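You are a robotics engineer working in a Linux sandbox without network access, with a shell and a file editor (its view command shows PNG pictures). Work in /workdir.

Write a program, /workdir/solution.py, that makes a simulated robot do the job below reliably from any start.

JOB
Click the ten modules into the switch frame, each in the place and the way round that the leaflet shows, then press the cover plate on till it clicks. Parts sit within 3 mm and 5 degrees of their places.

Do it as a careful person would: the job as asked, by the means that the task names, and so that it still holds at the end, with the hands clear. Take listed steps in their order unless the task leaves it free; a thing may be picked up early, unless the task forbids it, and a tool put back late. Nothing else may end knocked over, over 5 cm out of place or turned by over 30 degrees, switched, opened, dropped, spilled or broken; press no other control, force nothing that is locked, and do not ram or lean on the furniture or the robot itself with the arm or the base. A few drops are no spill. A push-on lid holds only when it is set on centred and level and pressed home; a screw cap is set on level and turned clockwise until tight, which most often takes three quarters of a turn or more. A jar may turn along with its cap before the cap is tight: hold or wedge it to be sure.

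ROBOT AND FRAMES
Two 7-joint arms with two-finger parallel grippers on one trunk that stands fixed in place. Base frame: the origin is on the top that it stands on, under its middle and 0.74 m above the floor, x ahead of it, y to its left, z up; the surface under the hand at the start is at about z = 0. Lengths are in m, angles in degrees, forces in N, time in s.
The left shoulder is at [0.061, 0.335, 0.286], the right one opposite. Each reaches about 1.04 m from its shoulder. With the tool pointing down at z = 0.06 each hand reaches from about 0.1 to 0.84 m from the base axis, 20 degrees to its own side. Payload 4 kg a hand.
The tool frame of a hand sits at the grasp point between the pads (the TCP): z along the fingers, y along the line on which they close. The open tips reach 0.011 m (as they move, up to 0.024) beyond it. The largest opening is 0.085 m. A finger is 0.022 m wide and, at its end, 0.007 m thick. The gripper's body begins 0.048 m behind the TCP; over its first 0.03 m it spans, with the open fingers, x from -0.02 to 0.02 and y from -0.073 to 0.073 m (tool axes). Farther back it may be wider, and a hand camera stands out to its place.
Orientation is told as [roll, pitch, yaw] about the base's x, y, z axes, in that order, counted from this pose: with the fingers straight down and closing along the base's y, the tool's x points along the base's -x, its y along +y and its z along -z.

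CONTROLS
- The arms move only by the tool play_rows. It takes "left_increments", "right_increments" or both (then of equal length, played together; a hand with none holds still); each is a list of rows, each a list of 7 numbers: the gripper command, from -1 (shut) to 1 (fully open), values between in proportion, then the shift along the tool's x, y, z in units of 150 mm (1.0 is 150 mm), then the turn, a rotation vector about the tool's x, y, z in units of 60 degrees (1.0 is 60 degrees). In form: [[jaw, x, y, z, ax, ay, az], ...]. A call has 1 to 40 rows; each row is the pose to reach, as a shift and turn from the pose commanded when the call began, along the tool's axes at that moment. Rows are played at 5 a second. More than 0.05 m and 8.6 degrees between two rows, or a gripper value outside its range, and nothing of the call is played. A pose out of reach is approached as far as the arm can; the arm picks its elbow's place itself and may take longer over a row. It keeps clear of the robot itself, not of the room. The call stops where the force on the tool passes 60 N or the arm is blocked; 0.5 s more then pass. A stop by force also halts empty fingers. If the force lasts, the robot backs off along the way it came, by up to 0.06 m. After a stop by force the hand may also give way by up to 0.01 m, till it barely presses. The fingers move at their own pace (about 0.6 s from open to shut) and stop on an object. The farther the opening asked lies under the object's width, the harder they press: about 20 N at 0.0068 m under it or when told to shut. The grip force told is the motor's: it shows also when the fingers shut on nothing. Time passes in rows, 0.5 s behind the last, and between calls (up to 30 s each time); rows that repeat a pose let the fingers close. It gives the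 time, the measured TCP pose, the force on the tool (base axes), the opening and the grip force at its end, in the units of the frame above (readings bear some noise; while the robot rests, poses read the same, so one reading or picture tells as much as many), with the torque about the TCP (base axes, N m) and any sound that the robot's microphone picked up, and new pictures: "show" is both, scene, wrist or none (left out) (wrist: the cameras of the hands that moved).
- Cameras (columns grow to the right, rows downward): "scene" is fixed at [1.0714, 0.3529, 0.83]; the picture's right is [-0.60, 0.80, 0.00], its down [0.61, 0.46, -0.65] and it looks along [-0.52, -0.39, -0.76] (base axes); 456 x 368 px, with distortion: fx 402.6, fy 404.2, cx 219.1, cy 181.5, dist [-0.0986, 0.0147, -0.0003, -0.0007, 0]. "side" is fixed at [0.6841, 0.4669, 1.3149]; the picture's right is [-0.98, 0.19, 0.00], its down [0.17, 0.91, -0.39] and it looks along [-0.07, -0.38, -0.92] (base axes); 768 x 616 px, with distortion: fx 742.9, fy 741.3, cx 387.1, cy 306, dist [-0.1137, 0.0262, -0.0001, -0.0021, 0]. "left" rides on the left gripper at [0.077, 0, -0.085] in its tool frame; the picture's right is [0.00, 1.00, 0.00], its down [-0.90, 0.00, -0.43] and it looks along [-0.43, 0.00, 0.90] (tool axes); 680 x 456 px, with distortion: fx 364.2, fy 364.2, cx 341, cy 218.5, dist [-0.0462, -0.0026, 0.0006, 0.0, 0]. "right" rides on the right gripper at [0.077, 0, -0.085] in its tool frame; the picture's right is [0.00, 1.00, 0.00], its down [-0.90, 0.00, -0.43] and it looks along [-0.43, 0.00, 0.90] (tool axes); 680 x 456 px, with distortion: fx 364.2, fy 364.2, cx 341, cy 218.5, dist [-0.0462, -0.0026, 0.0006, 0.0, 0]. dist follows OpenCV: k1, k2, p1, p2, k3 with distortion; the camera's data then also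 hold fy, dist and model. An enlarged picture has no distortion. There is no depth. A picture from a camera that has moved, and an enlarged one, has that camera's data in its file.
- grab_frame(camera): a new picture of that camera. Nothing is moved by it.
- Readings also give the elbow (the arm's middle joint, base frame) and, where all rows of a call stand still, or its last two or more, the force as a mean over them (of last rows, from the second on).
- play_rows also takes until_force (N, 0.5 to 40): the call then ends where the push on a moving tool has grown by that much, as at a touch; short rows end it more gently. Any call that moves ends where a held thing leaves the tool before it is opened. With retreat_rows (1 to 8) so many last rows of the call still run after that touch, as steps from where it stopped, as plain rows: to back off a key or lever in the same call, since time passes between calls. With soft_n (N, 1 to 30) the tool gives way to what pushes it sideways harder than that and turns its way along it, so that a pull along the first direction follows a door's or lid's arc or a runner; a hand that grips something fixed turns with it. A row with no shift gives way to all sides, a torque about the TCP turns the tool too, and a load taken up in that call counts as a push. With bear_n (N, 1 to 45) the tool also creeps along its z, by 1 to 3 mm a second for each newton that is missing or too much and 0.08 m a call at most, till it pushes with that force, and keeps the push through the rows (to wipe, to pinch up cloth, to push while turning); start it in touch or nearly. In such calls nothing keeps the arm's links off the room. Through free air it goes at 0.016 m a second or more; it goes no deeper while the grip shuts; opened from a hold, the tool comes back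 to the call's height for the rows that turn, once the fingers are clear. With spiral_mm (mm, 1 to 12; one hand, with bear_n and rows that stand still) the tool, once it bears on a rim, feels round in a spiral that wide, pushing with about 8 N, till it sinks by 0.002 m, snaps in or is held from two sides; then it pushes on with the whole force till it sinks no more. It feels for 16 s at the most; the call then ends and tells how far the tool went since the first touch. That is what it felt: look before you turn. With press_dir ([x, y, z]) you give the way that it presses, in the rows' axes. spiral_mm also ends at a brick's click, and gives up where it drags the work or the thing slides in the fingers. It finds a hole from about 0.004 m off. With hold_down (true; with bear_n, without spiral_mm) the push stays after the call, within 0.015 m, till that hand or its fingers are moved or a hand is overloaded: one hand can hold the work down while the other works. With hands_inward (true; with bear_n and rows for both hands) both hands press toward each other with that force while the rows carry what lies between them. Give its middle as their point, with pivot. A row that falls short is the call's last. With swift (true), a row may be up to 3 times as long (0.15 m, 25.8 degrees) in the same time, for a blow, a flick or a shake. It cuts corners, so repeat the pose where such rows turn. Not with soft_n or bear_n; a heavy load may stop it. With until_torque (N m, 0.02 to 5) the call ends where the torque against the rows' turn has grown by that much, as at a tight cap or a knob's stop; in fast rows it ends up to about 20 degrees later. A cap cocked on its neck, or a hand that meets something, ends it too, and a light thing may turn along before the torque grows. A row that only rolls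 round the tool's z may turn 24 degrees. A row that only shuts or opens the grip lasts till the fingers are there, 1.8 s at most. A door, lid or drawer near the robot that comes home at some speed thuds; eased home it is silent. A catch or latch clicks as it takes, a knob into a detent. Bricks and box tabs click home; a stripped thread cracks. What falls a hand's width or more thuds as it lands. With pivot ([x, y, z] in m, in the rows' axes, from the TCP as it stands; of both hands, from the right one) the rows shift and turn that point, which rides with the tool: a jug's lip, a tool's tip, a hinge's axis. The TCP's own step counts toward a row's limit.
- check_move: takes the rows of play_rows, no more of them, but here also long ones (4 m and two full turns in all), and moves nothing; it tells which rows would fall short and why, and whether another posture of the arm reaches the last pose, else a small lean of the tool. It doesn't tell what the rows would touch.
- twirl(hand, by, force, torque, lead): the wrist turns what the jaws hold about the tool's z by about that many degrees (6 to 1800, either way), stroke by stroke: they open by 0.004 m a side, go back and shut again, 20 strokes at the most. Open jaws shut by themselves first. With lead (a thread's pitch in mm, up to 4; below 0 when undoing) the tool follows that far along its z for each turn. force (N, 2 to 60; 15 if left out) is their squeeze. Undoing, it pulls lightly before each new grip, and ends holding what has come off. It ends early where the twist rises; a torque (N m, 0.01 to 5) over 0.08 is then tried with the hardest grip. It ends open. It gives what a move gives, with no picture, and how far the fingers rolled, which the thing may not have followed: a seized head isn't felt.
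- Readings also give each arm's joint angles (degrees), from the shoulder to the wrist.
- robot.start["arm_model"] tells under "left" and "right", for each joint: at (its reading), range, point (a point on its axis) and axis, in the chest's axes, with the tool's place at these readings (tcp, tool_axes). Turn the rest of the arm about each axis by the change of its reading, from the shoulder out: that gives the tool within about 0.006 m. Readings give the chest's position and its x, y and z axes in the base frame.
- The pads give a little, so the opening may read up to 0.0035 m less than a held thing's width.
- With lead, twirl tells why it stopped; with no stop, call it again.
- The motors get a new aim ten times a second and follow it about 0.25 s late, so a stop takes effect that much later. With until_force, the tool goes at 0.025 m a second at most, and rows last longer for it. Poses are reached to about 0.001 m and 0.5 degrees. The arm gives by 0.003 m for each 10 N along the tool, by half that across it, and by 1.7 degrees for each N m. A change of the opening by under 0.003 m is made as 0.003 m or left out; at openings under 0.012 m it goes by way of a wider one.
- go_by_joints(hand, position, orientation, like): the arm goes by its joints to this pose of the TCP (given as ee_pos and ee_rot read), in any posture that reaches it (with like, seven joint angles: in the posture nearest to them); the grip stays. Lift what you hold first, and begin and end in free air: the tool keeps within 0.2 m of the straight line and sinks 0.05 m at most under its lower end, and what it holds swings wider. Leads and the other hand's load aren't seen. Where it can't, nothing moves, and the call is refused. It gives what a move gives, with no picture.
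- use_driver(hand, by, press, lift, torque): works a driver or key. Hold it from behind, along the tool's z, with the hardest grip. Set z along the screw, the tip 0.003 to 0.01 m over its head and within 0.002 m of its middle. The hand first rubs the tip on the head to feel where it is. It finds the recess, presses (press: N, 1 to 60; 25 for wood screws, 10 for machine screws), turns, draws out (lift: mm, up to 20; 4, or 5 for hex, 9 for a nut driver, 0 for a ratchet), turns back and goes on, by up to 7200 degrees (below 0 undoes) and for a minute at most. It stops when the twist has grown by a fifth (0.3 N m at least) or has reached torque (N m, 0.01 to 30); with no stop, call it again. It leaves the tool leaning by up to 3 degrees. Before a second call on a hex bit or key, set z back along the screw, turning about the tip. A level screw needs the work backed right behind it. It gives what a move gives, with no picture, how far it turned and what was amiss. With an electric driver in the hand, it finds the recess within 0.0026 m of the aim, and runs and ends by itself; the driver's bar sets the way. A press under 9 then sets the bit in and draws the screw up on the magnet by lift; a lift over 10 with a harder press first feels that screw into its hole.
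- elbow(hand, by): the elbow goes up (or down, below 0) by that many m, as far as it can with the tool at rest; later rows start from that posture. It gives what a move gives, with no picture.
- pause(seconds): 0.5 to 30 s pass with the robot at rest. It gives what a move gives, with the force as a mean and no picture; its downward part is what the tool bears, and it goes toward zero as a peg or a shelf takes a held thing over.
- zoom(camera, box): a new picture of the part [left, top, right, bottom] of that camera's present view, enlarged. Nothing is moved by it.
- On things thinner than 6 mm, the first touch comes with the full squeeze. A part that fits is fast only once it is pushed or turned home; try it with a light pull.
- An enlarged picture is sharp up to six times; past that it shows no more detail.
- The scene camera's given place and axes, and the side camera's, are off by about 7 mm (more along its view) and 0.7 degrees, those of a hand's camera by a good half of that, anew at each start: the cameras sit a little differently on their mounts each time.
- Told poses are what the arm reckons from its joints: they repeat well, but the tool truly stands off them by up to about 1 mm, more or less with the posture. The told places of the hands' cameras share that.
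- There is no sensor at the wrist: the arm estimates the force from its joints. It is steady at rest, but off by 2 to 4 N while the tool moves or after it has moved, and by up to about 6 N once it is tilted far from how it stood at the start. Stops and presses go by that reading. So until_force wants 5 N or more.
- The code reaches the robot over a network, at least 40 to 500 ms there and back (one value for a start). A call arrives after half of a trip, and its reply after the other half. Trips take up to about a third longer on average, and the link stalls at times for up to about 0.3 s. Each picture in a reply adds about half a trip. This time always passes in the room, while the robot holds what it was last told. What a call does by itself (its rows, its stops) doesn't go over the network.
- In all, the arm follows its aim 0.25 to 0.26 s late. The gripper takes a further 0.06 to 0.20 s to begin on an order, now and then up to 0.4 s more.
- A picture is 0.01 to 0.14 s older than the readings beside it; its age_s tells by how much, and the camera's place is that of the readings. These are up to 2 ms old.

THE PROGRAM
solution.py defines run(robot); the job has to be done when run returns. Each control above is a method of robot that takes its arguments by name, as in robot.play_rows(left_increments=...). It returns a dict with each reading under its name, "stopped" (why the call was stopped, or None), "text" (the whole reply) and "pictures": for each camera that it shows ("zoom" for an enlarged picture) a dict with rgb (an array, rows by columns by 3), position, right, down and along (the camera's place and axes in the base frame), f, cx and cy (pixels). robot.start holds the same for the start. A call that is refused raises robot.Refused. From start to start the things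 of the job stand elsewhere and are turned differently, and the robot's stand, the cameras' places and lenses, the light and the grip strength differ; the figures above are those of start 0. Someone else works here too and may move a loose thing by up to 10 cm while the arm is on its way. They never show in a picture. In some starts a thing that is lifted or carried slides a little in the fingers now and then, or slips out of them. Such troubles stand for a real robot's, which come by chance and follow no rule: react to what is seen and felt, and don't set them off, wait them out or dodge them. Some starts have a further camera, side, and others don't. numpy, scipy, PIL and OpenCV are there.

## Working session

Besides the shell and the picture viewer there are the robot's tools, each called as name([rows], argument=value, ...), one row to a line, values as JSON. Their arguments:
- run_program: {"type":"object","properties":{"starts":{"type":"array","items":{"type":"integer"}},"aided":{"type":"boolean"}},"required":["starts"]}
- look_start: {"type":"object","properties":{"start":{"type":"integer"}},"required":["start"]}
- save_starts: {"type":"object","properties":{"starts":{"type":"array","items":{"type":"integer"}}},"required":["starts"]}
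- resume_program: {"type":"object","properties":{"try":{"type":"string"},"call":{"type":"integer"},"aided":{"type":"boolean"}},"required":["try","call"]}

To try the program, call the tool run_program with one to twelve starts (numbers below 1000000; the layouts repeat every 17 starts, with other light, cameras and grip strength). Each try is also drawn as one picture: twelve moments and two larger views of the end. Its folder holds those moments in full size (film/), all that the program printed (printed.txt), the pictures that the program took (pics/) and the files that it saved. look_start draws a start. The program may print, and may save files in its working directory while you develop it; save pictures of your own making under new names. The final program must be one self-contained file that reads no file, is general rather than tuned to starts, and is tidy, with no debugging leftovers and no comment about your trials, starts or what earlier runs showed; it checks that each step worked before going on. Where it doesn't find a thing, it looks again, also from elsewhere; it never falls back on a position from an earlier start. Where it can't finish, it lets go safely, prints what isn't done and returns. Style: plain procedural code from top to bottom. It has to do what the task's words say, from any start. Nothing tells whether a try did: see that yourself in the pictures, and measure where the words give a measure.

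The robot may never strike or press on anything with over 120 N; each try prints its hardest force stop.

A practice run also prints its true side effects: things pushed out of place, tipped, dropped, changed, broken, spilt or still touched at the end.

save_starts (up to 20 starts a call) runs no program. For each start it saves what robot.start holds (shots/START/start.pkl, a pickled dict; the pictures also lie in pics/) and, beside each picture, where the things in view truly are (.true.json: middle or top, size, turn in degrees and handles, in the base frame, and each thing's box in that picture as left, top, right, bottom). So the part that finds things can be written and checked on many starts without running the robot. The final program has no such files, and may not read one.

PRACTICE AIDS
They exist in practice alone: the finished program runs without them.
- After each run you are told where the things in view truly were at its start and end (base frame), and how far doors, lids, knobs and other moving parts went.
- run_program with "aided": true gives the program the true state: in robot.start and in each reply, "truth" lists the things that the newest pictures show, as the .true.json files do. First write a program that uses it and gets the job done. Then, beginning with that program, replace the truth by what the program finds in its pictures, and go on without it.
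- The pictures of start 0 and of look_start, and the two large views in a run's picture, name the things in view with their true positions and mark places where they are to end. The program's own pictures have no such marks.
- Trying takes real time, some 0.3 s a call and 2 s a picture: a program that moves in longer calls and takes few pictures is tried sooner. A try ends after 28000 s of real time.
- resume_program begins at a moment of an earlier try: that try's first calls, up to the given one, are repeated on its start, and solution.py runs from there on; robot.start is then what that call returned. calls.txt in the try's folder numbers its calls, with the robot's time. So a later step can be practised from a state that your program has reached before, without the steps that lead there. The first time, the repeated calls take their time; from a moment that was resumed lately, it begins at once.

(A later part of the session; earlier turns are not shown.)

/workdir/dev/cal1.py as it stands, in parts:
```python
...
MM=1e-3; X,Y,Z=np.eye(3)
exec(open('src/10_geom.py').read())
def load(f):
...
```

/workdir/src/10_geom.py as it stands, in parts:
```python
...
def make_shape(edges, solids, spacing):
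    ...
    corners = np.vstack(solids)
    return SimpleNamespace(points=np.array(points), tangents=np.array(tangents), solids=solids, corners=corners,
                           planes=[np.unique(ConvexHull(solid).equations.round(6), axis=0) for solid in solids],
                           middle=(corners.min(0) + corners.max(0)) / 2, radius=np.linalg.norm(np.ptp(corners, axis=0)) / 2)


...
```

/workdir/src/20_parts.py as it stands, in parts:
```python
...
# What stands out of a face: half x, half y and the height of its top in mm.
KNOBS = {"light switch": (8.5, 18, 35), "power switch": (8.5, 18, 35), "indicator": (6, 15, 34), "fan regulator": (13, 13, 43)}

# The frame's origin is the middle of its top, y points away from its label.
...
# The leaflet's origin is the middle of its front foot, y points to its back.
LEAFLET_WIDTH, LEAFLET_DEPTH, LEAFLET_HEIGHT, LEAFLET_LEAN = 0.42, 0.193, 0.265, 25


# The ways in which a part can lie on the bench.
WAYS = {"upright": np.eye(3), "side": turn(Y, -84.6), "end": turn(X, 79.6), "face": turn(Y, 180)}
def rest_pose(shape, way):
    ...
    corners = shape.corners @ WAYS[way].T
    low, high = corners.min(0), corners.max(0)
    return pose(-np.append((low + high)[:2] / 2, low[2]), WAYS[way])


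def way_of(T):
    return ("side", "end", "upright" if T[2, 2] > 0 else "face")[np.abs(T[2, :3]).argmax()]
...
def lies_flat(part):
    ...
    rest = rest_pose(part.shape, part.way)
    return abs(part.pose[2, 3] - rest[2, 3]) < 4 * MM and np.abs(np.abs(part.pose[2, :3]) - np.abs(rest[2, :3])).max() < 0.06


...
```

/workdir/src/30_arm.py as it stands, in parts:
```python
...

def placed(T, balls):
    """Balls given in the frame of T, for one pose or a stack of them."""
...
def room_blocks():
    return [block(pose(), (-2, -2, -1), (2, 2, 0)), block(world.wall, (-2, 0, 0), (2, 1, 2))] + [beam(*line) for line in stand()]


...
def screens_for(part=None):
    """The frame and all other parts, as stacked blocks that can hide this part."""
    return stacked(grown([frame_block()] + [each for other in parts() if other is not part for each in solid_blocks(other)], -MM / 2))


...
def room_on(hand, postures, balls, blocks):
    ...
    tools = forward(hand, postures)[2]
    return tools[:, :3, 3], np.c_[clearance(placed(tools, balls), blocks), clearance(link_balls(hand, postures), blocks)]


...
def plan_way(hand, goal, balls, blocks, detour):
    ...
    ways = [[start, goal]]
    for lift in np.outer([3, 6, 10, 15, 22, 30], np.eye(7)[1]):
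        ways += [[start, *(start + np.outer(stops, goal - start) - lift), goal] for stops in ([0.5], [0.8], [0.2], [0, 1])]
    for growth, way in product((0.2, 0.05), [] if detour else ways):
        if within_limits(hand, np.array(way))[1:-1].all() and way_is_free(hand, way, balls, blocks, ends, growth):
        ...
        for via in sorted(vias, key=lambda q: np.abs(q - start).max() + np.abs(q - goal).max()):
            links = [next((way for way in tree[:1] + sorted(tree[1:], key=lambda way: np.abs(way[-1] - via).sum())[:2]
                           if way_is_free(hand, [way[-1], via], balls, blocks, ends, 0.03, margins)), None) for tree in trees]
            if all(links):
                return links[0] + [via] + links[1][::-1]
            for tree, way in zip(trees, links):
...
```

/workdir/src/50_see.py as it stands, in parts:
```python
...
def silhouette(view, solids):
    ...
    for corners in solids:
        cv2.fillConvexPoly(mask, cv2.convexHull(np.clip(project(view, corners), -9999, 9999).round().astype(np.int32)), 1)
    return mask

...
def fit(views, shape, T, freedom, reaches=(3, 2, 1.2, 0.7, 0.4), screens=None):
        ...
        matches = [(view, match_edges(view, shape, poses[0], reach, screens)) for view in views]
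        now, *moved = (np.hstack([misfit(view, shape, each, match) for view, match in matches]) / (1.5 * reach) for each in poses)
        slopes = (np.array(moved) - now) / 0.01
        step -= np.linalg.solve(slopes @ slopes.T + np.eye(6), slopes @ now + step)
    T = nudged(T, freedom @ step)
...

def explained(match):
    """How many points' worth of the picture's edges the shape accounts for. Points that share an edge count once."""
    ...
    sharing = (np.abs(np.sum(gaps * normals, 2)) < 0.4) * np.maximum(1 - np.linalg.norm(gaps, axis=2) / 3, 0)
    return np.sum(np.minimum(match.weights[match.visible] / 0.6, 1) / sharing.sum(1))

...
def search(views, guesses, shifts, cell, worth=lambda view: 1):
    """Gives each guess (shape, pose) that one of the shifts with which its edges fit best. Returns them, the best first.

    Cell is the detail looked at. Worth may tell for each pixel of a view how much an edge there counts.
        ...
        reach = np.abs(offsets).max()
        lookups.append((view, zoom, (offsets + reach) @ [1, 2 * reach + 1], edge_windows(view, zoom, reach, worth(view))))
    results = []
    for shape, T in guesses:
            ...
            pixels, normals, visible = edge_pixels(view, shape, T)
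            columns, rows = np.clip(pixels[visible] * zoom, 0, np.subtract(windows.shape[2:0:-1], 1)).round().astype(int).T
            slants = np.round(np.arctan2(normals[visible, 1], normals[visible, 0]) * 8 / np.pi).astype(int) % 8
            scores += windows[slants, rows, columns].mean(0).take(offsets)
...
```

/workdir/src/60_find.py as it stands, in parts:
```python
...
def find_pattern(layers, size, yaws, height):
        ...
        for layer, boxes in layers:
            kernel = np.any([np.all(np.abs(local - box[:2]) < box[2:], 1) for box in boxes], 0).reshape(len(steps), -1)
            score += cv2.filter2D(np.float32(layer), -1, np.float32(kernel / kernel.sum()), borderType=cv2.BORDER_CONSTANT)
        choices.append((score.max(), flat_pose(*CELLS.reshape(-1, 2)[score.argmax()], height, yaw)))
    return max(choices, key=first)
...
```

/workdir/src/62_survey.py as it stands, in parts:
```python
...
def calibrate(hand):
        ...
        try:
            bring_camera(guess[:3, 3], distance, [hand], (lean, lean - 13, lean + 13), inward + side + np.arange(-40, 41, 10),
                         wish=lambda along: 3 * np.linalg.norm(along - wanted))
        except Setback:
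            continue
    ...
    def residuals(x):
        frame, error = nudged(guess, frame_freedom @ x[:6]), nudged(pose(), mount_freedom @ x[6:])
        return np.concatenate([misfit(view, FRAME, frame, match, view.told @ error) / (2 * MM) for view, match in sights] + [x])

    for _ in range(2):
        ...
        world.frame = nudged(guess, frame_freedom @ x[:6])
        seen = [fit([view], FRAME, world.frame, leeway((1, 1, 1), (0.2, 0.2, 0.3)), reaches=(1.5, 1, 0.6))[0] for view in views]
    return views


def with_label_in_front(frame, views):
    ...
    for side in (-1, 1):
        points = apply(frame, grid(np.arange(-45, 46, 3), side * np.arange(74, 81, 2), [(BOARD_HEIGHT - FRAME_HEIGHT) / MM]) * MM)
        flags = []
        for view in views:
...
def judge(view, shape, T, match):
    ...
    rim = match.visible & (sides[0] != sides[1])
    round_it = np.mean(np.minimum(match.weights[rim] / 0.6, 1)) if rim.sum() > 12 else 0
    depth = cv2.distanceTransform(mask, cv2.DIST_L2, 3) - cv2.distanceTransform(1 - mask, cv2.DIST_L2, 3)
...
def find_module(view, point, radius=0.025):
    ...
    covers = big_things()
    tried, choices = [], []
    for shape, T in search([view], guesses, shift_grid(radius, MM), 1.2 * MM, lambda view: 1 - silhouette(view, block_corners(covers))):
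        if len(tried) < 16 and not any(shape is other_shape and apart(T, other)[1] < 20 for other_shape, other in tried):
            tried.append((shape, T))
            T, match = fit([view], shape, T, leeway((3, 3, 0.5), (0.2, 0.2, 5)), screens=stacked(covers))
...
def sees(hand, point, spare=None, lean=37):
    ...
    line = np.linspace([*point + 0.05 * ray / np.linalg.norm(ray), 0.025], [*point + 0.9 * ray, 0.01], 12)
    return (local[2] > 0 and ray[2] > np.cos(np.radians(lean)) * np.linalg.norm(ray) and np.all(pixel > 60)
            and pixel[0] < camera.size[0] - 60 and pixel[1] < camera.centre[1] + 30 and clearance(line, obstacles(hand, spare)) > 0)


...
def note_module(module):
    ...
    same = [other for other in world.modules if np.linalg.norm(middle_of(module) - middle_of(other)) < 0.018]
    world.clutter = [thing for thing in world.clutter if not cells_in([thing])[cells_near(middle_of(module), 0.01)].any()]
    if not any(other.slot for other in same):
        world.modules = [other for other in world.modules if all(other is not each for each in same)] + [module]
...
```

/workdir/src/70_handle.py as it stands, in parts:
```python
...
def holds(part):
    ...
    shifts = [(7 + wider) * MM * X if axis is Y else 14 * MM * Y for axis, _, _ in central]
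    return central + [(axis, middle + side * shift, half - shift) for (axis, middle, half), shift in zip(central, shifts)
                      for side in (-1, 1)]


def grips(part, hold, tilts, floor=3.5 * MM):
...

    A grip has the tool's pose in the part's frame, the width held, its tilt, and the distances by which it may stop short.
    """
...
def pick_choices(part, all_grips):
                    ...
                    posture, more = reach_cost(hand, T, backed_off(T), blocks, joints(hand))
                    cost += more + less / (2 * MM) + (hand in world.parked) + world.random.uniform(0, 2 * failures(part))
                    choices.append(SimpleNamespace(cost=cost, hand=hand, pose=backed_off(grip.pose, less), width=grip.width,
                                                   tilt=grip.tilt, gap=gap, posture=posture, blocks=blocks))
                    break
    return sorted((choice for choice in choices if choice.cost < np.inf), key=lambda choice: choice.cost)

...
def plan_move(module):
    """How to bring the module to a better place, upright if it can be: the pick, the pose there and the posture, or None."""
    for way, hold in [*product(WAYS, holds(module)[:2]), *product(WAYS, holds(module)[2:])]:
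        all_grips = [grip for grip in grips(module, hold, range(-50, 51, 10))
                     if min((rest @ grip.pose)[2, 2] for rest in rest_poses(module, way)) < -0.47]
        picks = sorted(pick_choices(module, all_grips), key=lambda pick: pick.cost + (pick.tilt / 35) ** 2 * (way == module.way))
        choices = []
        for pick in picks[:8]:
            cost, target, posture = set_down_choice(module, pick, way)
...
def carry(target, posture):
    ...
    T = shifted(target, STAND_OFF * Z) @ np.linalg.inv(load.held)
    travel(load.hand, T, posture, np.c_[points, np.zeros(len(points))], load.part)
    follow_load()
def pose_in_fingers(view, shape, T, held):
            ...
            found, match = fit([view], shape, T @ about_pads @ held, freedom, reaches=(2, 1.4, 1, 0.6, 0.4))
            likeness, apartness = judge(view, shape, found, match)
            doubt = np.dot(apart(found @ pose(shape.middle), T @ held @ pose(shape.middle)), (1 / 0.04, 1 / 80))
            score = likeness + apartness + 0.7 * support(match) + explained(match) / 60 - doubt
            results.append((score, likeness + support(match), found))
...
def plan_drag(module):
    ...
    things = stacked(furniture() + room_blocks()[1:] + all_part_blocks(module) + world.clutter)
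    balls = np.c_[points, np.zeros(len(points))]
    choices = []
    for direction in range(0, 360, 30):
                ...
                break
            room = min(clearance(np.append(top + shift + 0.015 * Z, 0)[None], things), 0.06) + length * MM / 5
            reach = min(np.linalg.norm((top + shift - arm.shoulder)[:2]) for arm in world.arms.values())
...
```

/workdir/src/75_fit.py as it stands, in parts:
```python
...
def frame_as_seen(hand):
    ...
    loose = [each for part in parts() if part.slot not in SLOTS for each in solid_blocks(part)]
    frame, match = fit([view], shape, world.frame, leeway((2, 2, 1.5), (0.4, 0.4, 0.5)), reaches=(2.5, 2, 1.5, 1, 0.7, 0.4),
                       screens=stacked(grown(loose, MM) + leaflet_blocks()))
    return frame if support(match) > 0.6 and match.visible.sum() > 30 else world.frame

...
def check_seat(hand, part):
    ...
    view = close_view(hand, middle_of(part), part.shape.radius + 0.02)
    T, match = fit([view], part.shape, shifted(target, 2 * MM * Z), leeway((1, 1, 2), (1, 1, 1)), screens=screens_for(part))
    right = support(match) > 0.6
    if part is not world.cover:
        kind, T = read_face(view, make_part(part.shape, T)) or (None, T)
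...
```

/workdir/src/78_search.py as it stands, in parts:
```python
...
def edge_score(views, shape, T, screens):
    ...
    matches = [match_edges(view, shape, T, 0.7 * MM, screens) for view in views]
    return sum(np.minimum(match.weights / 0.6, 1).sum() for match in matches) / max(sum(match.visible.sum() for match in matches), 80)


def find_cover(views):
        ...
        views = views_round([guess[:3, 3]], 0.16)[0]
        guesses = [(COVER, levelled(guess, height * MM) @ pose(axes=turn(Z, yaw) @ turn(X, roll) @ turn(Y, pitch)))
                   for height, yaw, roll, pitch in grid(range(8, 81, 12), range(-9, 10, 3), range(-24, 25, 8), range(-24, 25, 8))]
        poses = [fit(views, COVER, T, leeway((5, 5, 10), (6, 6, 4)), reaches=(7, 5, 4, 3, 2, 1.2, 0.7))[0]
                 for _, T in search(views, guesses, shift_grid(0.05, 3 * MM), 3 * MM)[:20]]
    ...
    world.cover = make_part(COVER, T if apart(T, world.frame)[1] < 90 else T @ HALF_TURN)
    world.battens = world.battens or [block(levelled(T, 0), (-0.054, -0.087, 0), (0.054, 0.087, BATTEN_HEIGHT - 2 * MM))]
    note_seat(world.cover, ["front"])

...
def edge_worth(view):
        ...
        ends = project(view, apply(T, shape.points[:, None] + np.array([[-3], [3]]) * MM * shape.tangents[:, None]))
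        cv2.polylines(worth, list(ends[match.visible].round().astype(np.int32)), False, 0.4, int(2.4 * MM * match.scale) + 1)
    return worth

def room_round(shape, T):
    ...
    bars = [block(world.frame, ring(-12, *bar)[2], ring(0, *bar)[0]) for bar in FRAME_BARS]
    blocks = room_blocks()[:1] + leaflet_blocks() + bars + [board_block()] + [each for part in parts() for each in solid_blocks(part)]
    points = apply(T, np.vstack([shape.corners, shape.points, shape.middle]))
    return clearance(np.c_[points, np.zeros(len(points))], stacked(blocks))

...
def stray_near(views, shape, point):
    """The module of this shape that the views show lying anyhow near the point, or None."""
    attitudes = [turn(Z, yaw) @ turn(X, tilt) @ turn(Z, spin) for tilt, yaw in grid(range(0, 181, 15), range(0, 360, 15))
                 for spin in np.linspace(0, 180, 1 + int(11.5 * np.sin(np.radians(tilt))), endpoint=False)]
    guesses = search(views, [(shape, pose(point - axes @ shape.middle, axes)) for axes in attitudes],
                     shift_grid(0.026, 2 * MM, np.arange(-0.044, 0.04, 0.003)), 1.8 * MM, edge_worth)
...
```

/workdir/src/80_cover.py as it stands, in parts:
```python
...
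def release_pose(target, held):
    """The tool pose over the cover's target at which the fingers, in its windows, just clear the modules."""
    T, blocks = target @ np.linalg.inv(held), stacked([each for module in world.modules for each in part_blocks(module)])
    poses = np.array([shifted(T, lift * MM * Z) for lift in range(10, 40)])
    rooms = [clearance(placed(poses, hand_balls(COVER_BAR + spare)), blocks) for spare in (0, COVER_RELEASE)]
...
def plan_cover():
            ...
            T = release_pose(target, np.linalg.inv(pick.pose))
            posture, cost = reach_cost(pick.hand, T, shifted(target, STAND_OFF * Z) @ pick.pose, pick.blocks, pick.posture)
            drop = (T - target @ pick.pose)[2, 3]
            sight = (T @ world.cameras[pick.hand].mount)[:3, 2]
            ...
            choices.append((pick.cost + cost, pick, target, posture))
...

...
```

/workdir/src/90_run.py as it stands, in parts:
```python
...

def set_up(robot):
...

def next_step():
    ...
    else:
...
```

```bash
cd /workdir && cp -r src /tmp/src_021 && python3 - <<'E'
import sys; sys.path.insert(0,'dev')
from ed import sub
sub('src/10_geom.py','''    return SimpleNamespace(points=np.array(points), tangents=np.array(tangents), solids=solids, corners=corners,
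                           planes=[np.unique(ConvexHull(solid).equations.round(6), axis=0) for solid in solids],
                           middle=(corners.min(0) + corners.max(0)) / 2, radius=np.linalg.norm(np.ptp(corners, axis=0)) / 2)
''','''    low, high = corners.min(0), corners.max(0)
    return SimpleNamespace(points=np.array(points), tangents=np.array(tangents), solids=solids, corners=corners,
                           planes=[np.unique(ConvexHull(solid).equations.round(6), axis=0) for solid in solids],
                           middle=(low + high) / 2, radius=np.linalg.norm(high - low) / 2)
''')
sub('src/20_parts.py','''"indicator": (6, 15, 34), "fan regulator": (13, 13, 43)}''','''"indicator": (6, 15, 34),
         "fan regulator": (13, 13, 43)}''')
sub('src/20_parts.py','''    return abs(part.pose[2, 3] - rest[2, 3]) < 4 * MM and np.abs(np.abs(part.pose[2, :3]) - np.abs(rest[2, :3])).max() < 0.06
''','''    slant = np.abs(np.abs(part.pose[2, :3]) - np.abs(rest[2, :3])).max()
    return abs(part.pose[2, 3] - rest[2, 3]) < 4 * MM and slant < 0.06
''')
sub('src/20_parts.py','''LEAFLET_LEAN = 0.42, 0.193, 0.265, 25


''','''LEAFLET_LEAN = 0.42, 0.193, 0.265, 25

''')
sub('src/30_arm.py','''    return [block(pose(), (-2, -2, -1), (2, 2, 0)), block(world.wall, (-2, 0, 0), (2, 1, 2))] + [beam(*line) for line in stand()]
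''','''    """The bench, the wall and the robot's stand."""
    bench, wall = block(pose(), (-2, -2, -1), (2, 2, 0)), block(world.wall, (-2, 0, 0), (2, 1, 2))
    return [bench, wall] + [beam(*line) for line in stand()]
''')
sub('src/30_arm.py','''    return stacked(grown([frame_block()] + [each for other in parts() if other is not part for each in solid_blocks(other)], -MM / 2))
''','''    others = [each for other in parts() if other is not part for each in solid_blocks(other)]
    return stacked(grown([frame_block()] + others, -MM / 2))
''')
sub('src/30_arm.py','''    return tools[:, :3, 3], np.c_[clearance(placed(tools, balls), blocks), clearance(link_balls(hand, postures), blocks)]
''','''    rooms = clearance(placed(tools, balls), blocks), clearance(link_balls(hand, postures), blocks)
    return tools[:, :3, 3], np.column_stack(rooms)
''')
sub('src/30_arm.py','''    for lift in np.outer([3, 6, 10, 15, 22, 30], np.eye(7)[1]):
        ways += [[start, *(start + np.outer(stops, goal - start) - lift), goal] for stops in ([0.5], [0.8], [0.2], [0, 1])]
''','''    for lift, stops in product(np.outer([3, 6, 10, 15, 22, 30], np.eye(7)[1]), ([0.5], [0.8], [0.2], [0, 1])):
        ways.append([start, *(start + np.outer(stops, goal - start) - lift), goal])
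''')
sub('src/30_arm.py','''            links = [next((way for way in tree[:1] + sorted(tree[1:], key=lambda way: np.abs(way[-1] - via).sum())[:2]
                           if way_is_free(hand, [way[-1], via], balls, blocks, ends, 0.03, margins)), None) for tree in trees]
''','''            links = [next((way for way in tree[:1] + sorted(tree[1:], key=lambda way: np.abs(way[-1] - via).sum())[:2]
                           if way_is_free(hand, [way[-1], via], balls, blocks, ends, 0.03, margins)), None)
                     for tree in trees]
''')
sub('src/30_arm.py','''def placed(T, balls):''','''def point_balls(points):
    return np.c_[points, np.zeros(len(points))]


def placed(T, balls):''')
sub('src/50_see.py','''        cv2.fillConvexPoly(mask, cv2.convexHull(np.clip(project(view, corners), -9999, 9999).round().astype(np.int32)), 1)
''','''        pixels = np.clip(project(view, corners), -9999, 9999).round().astype(np.int32)
        cv2.fillConvexPoly(mask, cv2.convexHull(pixels), 1)
''')
sub('src/50_see.py','''        now, *moved = (np.hstack([misfit(view, shape, each, match) for view, match in matches]) / (1.5 * reach) for each in poses)
''','''        now, *moved = (np.hstack([misfit(view, shape, each, match) for view, match in matches]) / (1.5 * reach)
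                       for each in poses)
''')
sub('src/50_see.py','''    """Gives each guess (shape, pose) that one of the shifts with which its edges fit best. Returns them, the best first.
''','''    """Moves each guess (shape, pose) by that one of the shifts with which it fits best. Returns them, the best first.
''')
sub('src/50_see.py','''        lookups.append((view, zoom, (offsets + reach) @ [1, 2 * reach + 1], edge_windows(view, zoom, reach, worth(view))))
''','''        windows = edge_windows(view, zoom, reach, worth(view))
        lookups.append((view, zoom, (offsets + reach) @ [1, 2 * reach + 1], windows))
''')
sub('src/50_see.py','''            columns, rows = np.clip(pixels[visible] * zoom, 0, np.subtract(windows.shape[2:0:-1], 1)).round().astype(int).T
''','''            last = np.subtract(windows.shape[2:0:-1], 1)
            columns, rows = np.clip(pixels[visible] * zoom, 0, last).round().astype(int).T
''')
sub('src/50_see.py','''def explained(match):''','''def strengths(match):
    """For each edge point, how clear its edge is, from 0 to 1."""
    return np.minimum(match.weights / 0.6, 1)


def explained(match):''')
sub('src/50_see.py','''np.minimum(match.weights[match.visible] / 0.6, 1) / sharing''','''strengths(match)[match.visible] / sharing''')
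sub('src/62_survey.py','''np.mean(np.minimum(match.weights[rim] / 0.6, 1))''','''strengths(match)[rim].mean()''')
sub('src/60_find.py','''            kernel = np.any([np.all(np.abs(local - box[:2]) < box[2:], 1) for box in boxes], 0).reshape(len(steps), -1)
            score += cv2.filter2D(np.float32(layer), -1, np.float32(kernel / kernel.sum()), borderType=cv2.BORDER_CONSTANT)
''','''            inside = np.any([np.all(np.abs(local - box[:2]) < box[2:], 1) for box in boxes], 0).reshape(len(steps), -1)
            kernel = np.float32(inside / inside.sum())
            score += cv2.filter2D(np.float32(layer), -1, kernel, borderType=cv2.BORDER_CONSTANT)
''')
sub('src/62_survey.py','''            bring_camera(guess[:3, 3], distance, [hand], (lean, lean - 13, lean + 13), inward + side + np.arange(-40, 41, 10),
                         wish=lambda along: 3 * np.linalg.norm(along - wanted))
''','''            bring_camera(guess[:3, 3], distance, [hand], (lean, lean - 13, lean + 13),
                         inward + side + np.arange(-40, 41, 10), wish=lambda along: 3 * np.linalg.norm(along - wanted))
''')
sub('src/62_survey.py','''        return np.concatenate([misfit(view, FRAME, frame, match, view.told @ error) / (2 * MM) for view, match in sights] + [x])
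''','''        misfits = [misfit(view, FRAME, frame, match, view.told @ error) / (2 * MM) for view, match in sights]
        return np.concatenate(misfits + [x])
''')
sub('src/62_survey.py','''        seen = [fit([view], FRAME, world.frame, leeway((1, 1, 1), (0.2, 0.2, 0.3)), reaches=(1.5, 1, 0.6))[0] for view in views]
''','''        seen = [fit([view], FRAME, world.frame, leeway((1, 1, 1), (0.2, 0.2, 0.3)), reaches=(1.5, 1, 0.6))[0]
                for view in views]
''')
sub('src/62_survey.py','''        points = apply(frame, grid(np.arange(-45, 46, 3), side * np.arange(74, 81, 2), [(BOARD_HEIGHT - FRAME_HEIGHT) / MM]) * MM)
''','''        strip = grid(np.arange(-45, 46, 3) * MM, side * np.arange(74, 81, 2) * MM, [BOARD_HEIGHT - FRAME_HEIGHT])
        points = apply(frame, strip)
''')
sub('src/62_survey.py','''    tried, choices = [], []
    for shape, T in search([view], guesses, shift_grid(radius, MM), 1.2 * MM, lambda view: 1 - silhouette(view, block_corners(covers))):
        if len(tried) < 16 and not any(shape is other_shape and apart(T, other)[1] < 20 for other_shape, other in tried):
''','''    uncovered = 1 - silhouette(view, block_corners(covers))
    tried, choices = [], []
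    for shape, T in search([view], guesses, shift_grid(radius, MM), 1.2 * MM, lambda _: uncovered):
        if len(tried) < 16 and not any(shape is earlier and apart(T, place)[1] < 20 for earlier, place in tried):
''')
sub('src/62_survey.py','''    return (local[2] > 0 and ray[2] > np.cos(np.radians(lean)) * np.linalg.norm(ray) and np.all(pixel > 60)
            and pixel[0] < camera.size[0] - 60 and pixel[1] < camera.centre[1] + 30 and clearance(line, obstacles(hand, spare)) > 0)
''','''    steep = ray[2] > np.cos(np.radians(lean)) * np.linalg.norm(ray)
    in_picture = local[2] > 0 and 60 < pixel[0] < camera.size[0] - 60 and 60 < pixel[1] < camera.centre[1] + 30
    return steep and in_picture and clearance(line, obstacles(hand, spare)) > 0
''')
sub('src/62_survey.py','''    world.clutter = [thing for thing in world.clutter if not cells_in([thing])[cells_near(middle_of(module), 0.01)].any()]
''','''    spot = cells_near(middle_of(module), 0.01)
    world.clutter = [thing for thing in world.clutter if not cells_in([thing])[spot].any()]
''')
sub('src/70_handle.py','''    return central + [(axis, middle + side * shift, half - shift) for (axis, middle, half), shift in zip(central, shifts)
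                      for side in (-1, 1)]
''','''    return central + [(axis, middle + side * shift, half - shift)
                      for (axis, middle, half), shift in zip(central, shifts) for side in (-1, 1)]
''')
sub('src/70_handle.py','''its tilt, and the distances by which it may stop short.''','''its tilt, and by how much it may stop short.''')
sub('src/70_handle.py','''                    cost += more + less / (2 * MM) + (hand in world.parked) + world.random.uniform(0, 2 * failures(part))
                    choices.append(SimpleNamespace(cost=cost, hand=hand, pose=backed_off(grip.pose, less), width=grip.width,
                                                   tilt=grip.tilt, gap=gap, posture=posture, blocks=blocks))
''','''                    cost += more + less / (2 * MM) + (hand in world.parked)
                    cost += world.random.uniform(0, 2 * failures(part))
                    choices.append(SimpleNamespace(cost=cost, hand=hand, pose=backed_off(grip.pose, less), gap=gap,
                                                   width=grip.width, tilt=grip.tilt, posture=posture, blocks=blocks))
''')
sub('src/70_handle.py','''    """How to bring the module to a better place, upright if it can be: the pick, the pose there and the posture, or None."""
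''','''    """How to bring the module to a better place, upright if it can be: the pick, its pose and the posture, or None."""
''')
sub('src/70_handle.py','''        picks = sorted(pick_choices(module, all_grips), key=lambda pick: pick.cost + (pick.tilt / 35) ** 2 * (way == module.way))
''','''        picks = sorted(pick_choices(module, all_grips),
                       key=lambda pick: pick.cost + (pick.tilt / 35) ** 2 * (way == module.way))
''')
sub('src/70_handle.py','''posture, np.c_[points, np.zeros(len(points))], load.part)''','''posture, point_balls(points), load.part)''')
sub('src/70_handle.py','''    balls = np.c_[points, np.zeros(len(points))]
''','''    balls = point_balls(points)
''')
sub('src/70_handle.py','''clearance(np.append(top + shift + 0.015 * Z, 0)[None], things)''','''clearance(point_balls([top + shift + 0.015 * Z]), things)''')
sub('src/70_handle.py','''            likeness, apartness = judge(view, shape, found, match)
''','''            likeness, contrast = judge(view, shape, found, match)
''')
sub('src/70_handle.py','''likeness + apartness +''','''likeness + contrast +''')
sub('src/75_fit.py','''    frame, match = fit([view], shape, world.frame, leeway((2, 2, 1.5), (0.4, 0.4, 0.5)), reaches=(2.5, 2, 1.5, 1, 0.7, 0.4),
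                       screens=stacked(grown(loose, MM) + leaflet_blocks()))
''','''    frame, match = fit([view], shape, world.frame, leeway((2, 2, 1.5), (0.4, 0.4, 0.5)),
                       reaches=(2.5, 2, 1.5, 1, 0.7, 0.4), screens=stacked(grown(loose, MM) + leaflet_blocks()))
''')
sub('src/75_fit.py','''    T, match = fit([view], part.shape, shifted(target, 2 * MM * Z), leeway((1, 1, 2), (1, 1, 1)), screens=screens_for(part))
''','''    T, match = fit([view], part.shape, shifted(target, 2 * MM * Z), leeway((1, 1, 2), (1, 1, 1)),
                   screens=screens_for(part))
''')
sub('src/78_search.py','''    return sum(np.minimum(match.weights / 0.6, 1).sum() for match in matches) / max(sum(match.visible.sum() for match in matches), 80)
''','''    visible = sum(match.visible.sum() for match in matches)
    return sum(strengths(match).sum() for match in matches) / max(visible, 80)
''')
sub('src/78_search.py','''        guesses = [(COVER, levelled(guess, height * MM) @ pose(axes=turn(Z, yaw) @ turn(X, roll) @ turn(Y, pitch)))
                   for height, yaw, roll, pitch in grid(range(8, 81, 12), range(-9, 10, 3), range(-24, 25, 8), range(-24, 25, 8))]
''','''        slants = range(-24, 25, 8)
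        guesses = [(COVER, levelled(guess, height * MM) @ pose(axes=turn(Z, yaw) @ turn(X, roll) @ turn(Y, pitch)))
                   for height, yaw, roll, pitch in grid(range(8, 81, 12), range(-9, 10, 3), slants, slants)]
''')
sub('src/78_search.py','''    world.battens = world.battens or [block(levelled(T, 0), (-0.054, -0.087, 0), (0.054, 0.087, BATTEN_HEIGHT - 2 * MM))]
''','''    if not world.battens:
        world.battens = [block(levelled(T, 0), (-0.054, -0.087, 0), (0.054, 0.087, BATTEN_HEIGHT - 2 * MM))]
''')
sub('src/78_search.py','''        cv2.polylines(worth, list(ends[match.visible].round().astype(np.int32)), False, 0.4, int(2.4 * MM * match.scale) + 1)
''','''        lines = list(ends[match.visible].round().astype(np.int32))
        cv2.polylines(worth, lines, False, 0.4, int(2.4 * MM * match.scale) + 1)
''')
sub('src/78_search.py','''    blocks = room_blocks()[:1] + leaflet_blocks() + bars + [board_block()] + [each for part in parts() for each in solid_blocks(part)]
''','''    blocks = room_blocks()[:1] + leaflet_blocks() + bars + [board_block()]
    blocks += [each for part in parts() for each in solid_blocks(part)]
''')
sub('src/78_search.py','''clearance(np.c_[points, np.zeros(len(points))], stacked(blocks))''','''clearance(point_balls(points), stacked(blocks))''')
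sub('src/78_search.py','''    attitudes = [turn(Z, yaw) @ turn(X, tilt) @ turn(Z, spin) for tilt, yaw in grid(range(0, 181, 15), range(0, 360, 15))
''','''    attitudes = [turn(Z, yaw) @ turn(X, tilt) @ turn(Z, spin)
                 for tilt, yaw in grid(range(0, 181, 15), range(0, 360, 15))
''')
sub('src/80_cover.py','''    T, blocks = target @ np.linalg.inv(held), stacked([each for module in world.modules for each in part_blocks(module)])
''','''    T, blocks = target @ np.linalg.inv(held), stacked(all_part_blocks(spare=world.cover))
''')
sub('src/80_cover.py','''            posture, cost = reach_cost(pick.hand, T, shifted(target, STAND_OFF * Z) @ pick.pose, pick.blocks, pick.posture)
''','''            before = shifted(target, STAND_OFF * Z) @ pick.pose
            posture, cost = reach_cost(pick.hand, T, before, pick.blocks, pick.posture)
''')
sub('src/80_cover.py','''            cost += (pick.tilt / 22) ** 2 + 6 * sight[2] + drop / (4 * MM) + abs(hold[1][0]) / 0.015 + 20 * (flip is HALF_TURN)
''','''            cost += (pick.tilt / 22) ** 2 + 6 * sight[2] + drop / (4 * MM) + abs(hold[1][0]) / 0.015
            cost += 20 * (flip is HALF_TURN)
''')
s=open('src/90_run.py').read()
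a=s.index('def next_step'); 
s=s[:a]+'''def next_step():
    """One step of the job: the top row, the bottom row, then the cover, each part clicked home before the next."""
    slots = [slot for slot in open_slots() if slot[0] == open_slots()[0][0]]
    wanted = [None, *map(kind_for, slots)] if slots else ["cover"]
    unclicked = [part for part in parts() if part.slot and not part.clicked]
    candidates = unclicked or [part for part in parts() if part.slot is None and part.kind in wanted]
    if world.lost_at is not None:
        focus, world.lost_at = world.lost_at, None
        find_parts(focus)
    elif not candidates:
        world.patience -= 10
        world.modules = [module for module in world.modules if module.slot]
        find_parts(world.frame[:3, 3])
    else:
        place = tool(working_hand())[:3, 3]
        part = min(candidates, key=lambda each: (failures(each) - 0.5 * (each.way == "upright") - 0.3 * each.double
                                                 + np.linalg.norm(middle_of(each) - place)))
        place = middle_of(part)
        try:
            if unclicked:
                click_in(part)
            elif slots:
                work_on(part, slots)
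            else:
                fit_cover()
        except Setback:
            world.troubles.append(place)
            if part.slot is None and troubles_at(place) % 5 == 0:
                forget(part)
            raise


def still_to_do():
    done = [part.slot for part in parts() if part.clicked]
    return ([f"the {kind_for(slot)} in row {slot[0] + 1}, place {slot[1] + 1}" for slot in SLOTS if slot not in done]
            + ["the cover plate"] * ("front" not in done))


def assemble():
    """Takes step after step until all is clicked in, or until too many steps in a row have brought nothing."""
    while still_to_do() and world.patience > 0:
        count = len(still_to_do())
        try:
            next_step()
        except Setback:
            recover()
        world.patience = PATIENCE if len(still_to_do()) < count else world.patience - 1


def run(robot):
    try:
        look_round(set_up(robot))
        world.parking = {hand: parking_posture(hand) for hand in HANDS}
        find_frame()
        assemble()
        park(working_hand())
    except Setback as setback:
        print(f"Stopped: {setback}.")
    if still_to_do():
        print("Not clicked in:", "; ".join(still_to_do()))
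'''
open('src/90_run.py','w').write(s)
sub('src/90_run.py','''def set_up(robot):''','''PATIENCE = 90  # steps that may pass between two clicks; a search of the whole bench counts for ten more


def set_up(robot):''')
sub('src/90_run.py','''clutter=[], troubles=[])''','''clutter=[], troubles=[], patience=PATIENCE)''')
E
python3 dev/names.py; awk 'length>120 {print FILENAME":"FNR": "$0}' src/*.py
```

```text
unused ['run'] longest line 120
```

```bash
cd /workdir && python3 dev/build.py dev/log.py && python3 -c "import ast;ast.parse(open('solution.py').read())" && df -h /workdir /tmp | tail -2; du -sh runs
```

```text
2205 lines
/dev/vda        252G   13G   69G  16% /
/dev/vda        252G   13G   69G  16% /
9.5G	runs
```

run_program(starts=[43,84,44,51,21,27])

```text
start 43: the program ran to its end; ended at 1259 s after 624 calls; force stops 0; side effects: none; picture: runs/022_start43/film.png
truly, at the start (base frame, m): light switch middle [0.664, -0.121, 0.011], turned -173.0 degrees; light switch middle [0.151, -0.068, 0.011], turned 130.0 degrees; fan regulator middle [0.405, 0.127, 0.022], turned -171.0 degrees; light switch middle [0.516, -0.193, 0.011], turned -135.0 degrees; light switch middle [0.426, -0.04, 0.011], turned -143.0 degrees; power switch middle [0.396, 0.032, 0.011], turned -75.0 degrees; indicator module middle [0.537, -0.117, 0.011], turned 22.0 degrees; socket module middle [0.795, 0.121, 0.016], turned 76.0 degrees; blank module middle [0.296, -0.23, 0.01], turned 31.0 degrees; charger module middle [0.291, -0.088, 0.01], turned -85.0 degrees; cover plate middle [0.824, -0.069, 0.022], turned -178.0 degrees; leaflet middle [0.627, -0.342, 0.133], turned -179.0 degrees
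truly, at the end (base frame, m): light switch middle [0.676, -0.014, 0.044], turned 180.0 degrees; light switch middle [0.564, -0.014, 0.044], turned 180.0 degrees; fan regulator middle [0.62, -0.014, 0.048], turned -180.0 degrees; light switch middle [0.586, -0.014, 0.044], turned -180.0 degrees; light switch middle [0.654, -0.014, 0.044], turned -180.0 degrees; power switch middle [0.676, 0.058, 0.044], turned -180.0 degrees; indicator module middle [0.654, 0.058, 0.043], turned 180.0 degrees; socket module middle [0.62, 0.058, 0.042], turned 180.0 degrees; blank module middle [0.586, 0.058, 0.042], turned -180.0 degrees; charger module middle [0.564, 0.058, 0.042], turned -180.0 degrees; cover plate middle [0.62, 0.022, 0.052], turned 180.0 degrees; insulating tape roll middle [0.16, -0.378, 0.009], turned -180.0 degrees

start 84: the program ran to its end; ended at 1321 s after 625 calls; force stops 0; side effects: none; picture: runs/022_start84/film.png
truly, at the start (base frame, m): light switch middle [0.332, 0.073, 0.011], turned -31.0 degrees; light switch middle [0.125, 0.116, 0.011], turned 18.0 degrees; fan regulator middle [0.07, -0.097, 0.022], turned 145.0 degrees; light switch middle [0.504, 0.139, 0.011], turned 136.0 degrees; light switch middle [0.162, 0.01, 0.011], turned 88.0 degrees; power switch middle [0.396, 0.103, 0.011], turned -167.0 degrees; indicator module middle [0.379, -0.013, 0.011], turned 58.0 degrees; socket module middle [0.562, 0.2, 0.016], turned -169.0 degrees; blank module middle [0.405, -0.201, 0.01], turned -50.0 degrees; charger module middle [0.209, 0.136, 0.01], turned 139.0 degrees; cover plate middle [0.547, 0.419, 0.022], turned -150.0 degrees; leaflet middle [0.613, -0.019, 0.133], turned -135.0 degrees; batten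 rest middle [0.547, 0.419, 0.009], turned -153.0 degrees; insulating tape roll middle [0.31, -0.366, 0.009], turned -135.0 degrees
truly, at the end (base frame, m): light switch middle [0.417, 0.256, 0.044], turned -135.0 degrees; light switch middle [0.401, 0.24, 0.044], turned -135.0 degrees; fan regulator middle [0.378, 0.216, 0.048], turned -135.0 degrees; light switch middle [0.338, 0.177, 0.044], turned -135.0 degrees; light switch middle [0.354, 0.193, 0.044], turned -135.0 degrees; power switch middle [0.366, 0.307, 0.044], turned -135.0 degrees; indicator module middle [0.351, 0.291, 0.043], turned -135.0 degrees; socket module middle [0.327, 0.267, 0.042], turned -135.0 degrees; blank module middle [0.303, 0.243, 0.042], turned -135.0 degrees; charger module middle [0.287, 0.228, 0.042], turned -135.0 degrees; cover plate middle [0.352, 0.242, 0.052], turned -135.0 degrees; insulating tape roll middle [0.31, -0.366, 0.009], turned -135.0 degrees

start 44: the program ran to its end; ended at 1488 s after 673 calls; force stops 0; side effects: none; picture: runs/022_start44/film.png
truly, at the start (base frame, m): light switch middle [0.342, -0.199, 0.011], turned 107.0 degrees; light switch middle [0.187, -0.136, 0.011], turned -157.0 degrees; fan regulator middle [0.308, 0.023, 0.022], turned 113.0 degrees; light switch middle [0.15, 0.003, 0.011], turned -125.0 degrees; light switch middle [0.472, -0.088, 0.011], turned -59.0 degrees; power switch middle [0.33, -0.079, 0.011], turned 94.0 degrees; indicator module middle [0.407, 0.015, 0.011], turned 138.0 degrees; socket module middle [0.581, -0.136, 0.016], turned -134.0 degrees; blank module middle [0.452, -0.176, 0.01], turned 19.0 degrees; charger module middle [0.274, -0.167, 0.01], turned -75.0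 degrees; cover plate middle [0.876, -0.05, 0.022], turned -153.0 degrees; leaflet middle [0.62, -0.346, 0.133], turned -180.0 degrees
truly, at the end (base frame, m): light switch middle [0.586, -0.014, 0.044], turned 180.0 degrees; light switch middle [0.654, -0.014, 0.044], turned -180.0 degrees; fan regulator middle [0.62, -0.014, 0.048], turned -180.0 degrees; light switch middle [0.564, -0.014, 0.044], turned -180.0 degrees; light switch middle [0.676, -0.014, 0.044], turned 180.0 degrees; power switch middle [0.676, 0.058, 0.044], turned -180.0 degrees; indicator module middle [0.654, 0.058, 0.043], turned -180.0 degrees; socket module middle [0.62, 0.058, 0.042], turned -180.0 degrees; blank module middle [0.586, 0.058, 0.042], turned -180.0 degrees; charger module middle [0.564, 0.058, 0.042], turned -180.0 degrees; cover plate middle [0.62, 0.022, 0.052], turned -180.0 degrees; insulating tape roll middle [0.16, -0.378, 0.009], turned -180.0 degrees

start 51: the program ran to its end; ended at 1176 s after 600 calls; force stops 0; side effects: none; picture: runs/022_start51/film.png
truly, at the start (base frame, m): light switch middle [0.473, 0.016, 0.011], turned -56.0 degrees; light switch middle [0.421, 0.175, 0.011], turned 51.0 degrees; fan regulator middle [0.649, -0.101, 0.022], turned -8.0 degrees; light switch middle [0.278, 0.123, 0.011], turned -32.0 degrees; light switch middle [0.671, -0.198, 0.011], turned -153.0 degrees; power switch middle [0.264, -0.028, 0.011], turned 156.0 degrees; indicator module middle [0.572, -0.186, 0.011], turned 115.0 degrees; socket module middle [0.799, 0.147, 0.016], turned 34.0 degrees; blank module middle [0.458, -0.158, 0.01], turned 66.0 degrees; charger module middle [0.386, -0.086, 0.01], turned -154.0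 degrees; cover plate middle [0.858, -0.045, 0.022], turned -171.0 degrees; leaflet middle [0.62, -0.347, 0.133], turned -180.0 degrees; insulating tape roll middle [0.16, -0.378, 0.009], turned -180.0 degrees; batten rest middle [0.858, -0.045, 0.009], turned -174.0 degrees
truly, at the end (base frame, m): light switch middle [0.676, -0.014, 0.044], turned 180.0 degrees; light switch middle [0.564, -0.014, 0.044], turned -180.0 degrees; fan regulator middle [0.62, -0.014, 0.048], turned 180.0 degrees; light switch middle [0.586, -0.014, 0.044], turned 180.0 degrees; light switch middle [0.654, -0.014, 0.044], turned 180.0 degrees; power switch middle [0.676, 0.058, 0.044], turned -180.0 degrees; indicator module middle [0.654, 0.058, 0.043], turned -180.0 degrees; socket module middle [0.62, 0.058, 0.042], turned -180.0 degrees; blank module middle [0.586, 0.058, 0.042], turned -180.0 degrees; charger module middle [0.564, 0.058, 0.042], turned -180.0 degrees; cover plate middle [0.62, 0.022, 0.052], turned -180.0 degrees; insulating tape roll middle [0.16, -0.378, 0.009], turned -180.0 degrees

start 21: the program ran to its end; ended at 1102 s after 569 calls; force stops 0; side effects: none; picture: runs/022_start21/film.png
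truly, at the start (base frame, m): light switch middle [0.779, -0.132, 0.011], turned 28.0 degrees; light switch middle [0.4, -0.333, 0.011], turned 44.0 degrees; fan regulator middle [0.188, -0.092, 0.022], turned 127.0 degrees; light switch middle [0.219, 0.003, 0.011], turned -88.0 degrees; light switch middle [0.429, -0.072, 0.011], turned 72.0 degrees; power switch middle [0.285, 0.082, 0.011], turned 5.0 degrees; indicator module middle [0.34, -0.14, 0.011], turned -48.0 degrees; socket module middle [0.758, 0.196, 0.016], turned 132.0 degrees; blank module middle [0.503, -0.183, 0.01], turned 15.0 degrees; charger module middle [0.455, 0.155, 0.01], turned 19.0 degrees; cover plate middle [0.93, 0.014, 0.022], turned 173.0 degrees; leaflet middle [0.659, -0.346, 0.133], turned -180.0 degrees; insulating tape roll middle [0.16, -0.378, 0.009], turned -180.0 degrees
truly, at the end (base frame, m): light switch middle [0.654, -0.014, 0.044], turned -180.0 degrees; light switch middle [0.564, -0.014, 0.044], turned -180.0 degrees; fan regulator middle [0.62, -0.014, 0.048], turned -180.0 degrees; light switch middle [0.586, -0.014, 0.044], turned -180.0 degrees; light switch middle [0.676, -0.014, 0.044], turned -180.0 degrees; power switch middle [0.676, 0.058, 0.044], turned -180.0 degrees; indicator module middle [0.654, 0.058, 0.043], turned -180.0 degrees; socket module middle [0.62, 0.058, 0.042], turned -180.0 degrees; blank module middle [0.586, 0.058, 0.042], turned -180.0 degrees; charger module middle [0.564, 0.058, 0.042], turned -180.0 degrees; cover plate middle [0.62, 0.022, 0.052], turned -180.0 degrees; insulating tape roll middle [0.16, -0.378, 0.009], turned -180.0 degrees

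start 27: the program ran to its end; ended at 952 s after 557 calls; force stops 0; side effects: none; picture: runs/022_start27/film.png
truly, at the start (base frame, m): light switch middle [0.342, -0.199, 0.011], turned 107.0 degrees; light switch middle [0.187, -0.136, 0.011], turned -157.0 degrees; fan regulator middle [0.308, 0.023, 0.022], turned 113.0 degrees; light switch middle [0.15, 0.003, 0.011], turned -125.0 degrees; light switch middle [0.472, -0.088, 0.011], turned -59.0 degrees; power switch middle [0.33, -0.079, 0.011], turned 94.0 degrees; indicator module middle [0.407, 0.015, 0.011], turned 138.0 degrees; socket module middle [0.581, -0.136, 0.016], turned -134.0 degrees; blank module middle [0.452, -0.176, 0.01], turned 19.0 degrees; charger module middle [0.274, -0.167, 0.01], turned -75.0 degrees; cover plate middle [0.876, -0.05, 0.022], turned -153.0 degrees; leaflet middle [0.62, -0.346, 0.133], turned -180.0 degrees; insulating tape roll middle [0.16, -0.378, 0.009], turned -180.0 degrees
truly, at the end (base frame, m): light switch middle [0.564, -0.014, 0.044], turned -180.0 degrees; light switch middle [0.586, -0.014, 0.044], turned 180.0 degrees; fan regulator middle [0.62, -0.014, 0.048], turned -180.0 degrees; light switch middle [0.654, -0.014, 0.044], turned -180.0 degrees; light switch middle [0.676, -0.014, 0.044], turned 180.0 degrees; power switch middle [0.676, 0.058, 0.044], turned -180.0 degrees; indicator module middle [0.654, 0.058, 0.043], turned -180.0 degrees; socket module middle [0.62, 0.058, 0.042], turned -180.0 degrees; blank module middle [0.586, 0.058, 0.042], turned -180.0 degrees; charger module middle [0.564, 0.058, 0.042], turned -180.0 degrees; cover plate middle [0.62, 0.022, 0.052], turned -180.0 degrees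; insulating tape roll middle [0.16, -0.378, 0.009], turned -180.0 degrees
```

```bash
cd /workdir && python3 dev/st.py 022; grep "held:" runs/022_*/log.txt | awk '{print $NF}' | sort | uniq -c; grep -c "until_force': 10} \[.* [12][0-9]\.[0-9]\] z" runs/022_*/log.txt; grep -n "SETBACK" runs/022_*/log.txt | cut -c1-150; python3 dev/build.py dev/log.py dev/drop.py dev/aid.py
```

```text
022_start21 [569 1102s] END 0 wall 956 cpu 92 left tool: 0 unheard: 0 {}
022_start27 [557 952s] END 0 wall 813 cpu 91 left tool: 0 unheard: 0 {}
022_start43 [618 1258s] END 0 wall 1067 cpu 112 left tool: 0 unheard: 0 {'the arm found no way': 1, 'the part is not between the fingers': 1}
022_start44 [673 1488s] END 0 wall 1228 cpu 133 left tool: 4 unheard: 0 {"a module's face could not be read": 2, 'the part has slipped out of the fingers': 1, 'the arm was stopped on its way': 3}
022_start51 [600 1176s] END 0 wall 991 cpu 110 left tool: 0 unheard: 0 {}
022_start84 [625 1321s] END 0 wall 1094 cpu 120 left tool: 0 unheard: 0 {'the part cannot be taken as planned': 1}
      3 144
    147 9
runs/022_start21/log.txt:0
runs/022_start27/log.txt:0
runs/022_start43/log.txt:0
runs/022_start44/log.txt:0
runs/022_start51/log.txt:0
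runs/022_start84/log.txt:0
runs/022_start43/log.txt:183:[165 376s] travel SETBACK the arm found no way
runs/022_start43/log.txt:534:[489 1018s] next_step SETBACK the part is not between the fingers
runs/022_start44/log.txt:179:[167 410s] next_step SETBACK a module's face could not be read
runs/022_start44/log.txt:225:[210 510s] next_step SETBACK the part has slipped out of the fingers
runs/022_start44/log.txt:361:[331 776s] next_step SETBACK a module's face could not be read
runs/022_start44/log.txt:406:[369 847s] travel SETBACK the arm was stopped on its way
runs/022_start44/log.txt:553:[501 1108s] travel SETBACK the arm was stopped on its way
runs/022_start44/log.txt:645:[584 1307s] travel SETBACK the arm was stopped on its way
runs/022_start84/log.txt:497:[468 1032s] next_step SETBACK the part cannot be taken as planned
2249 lines
```

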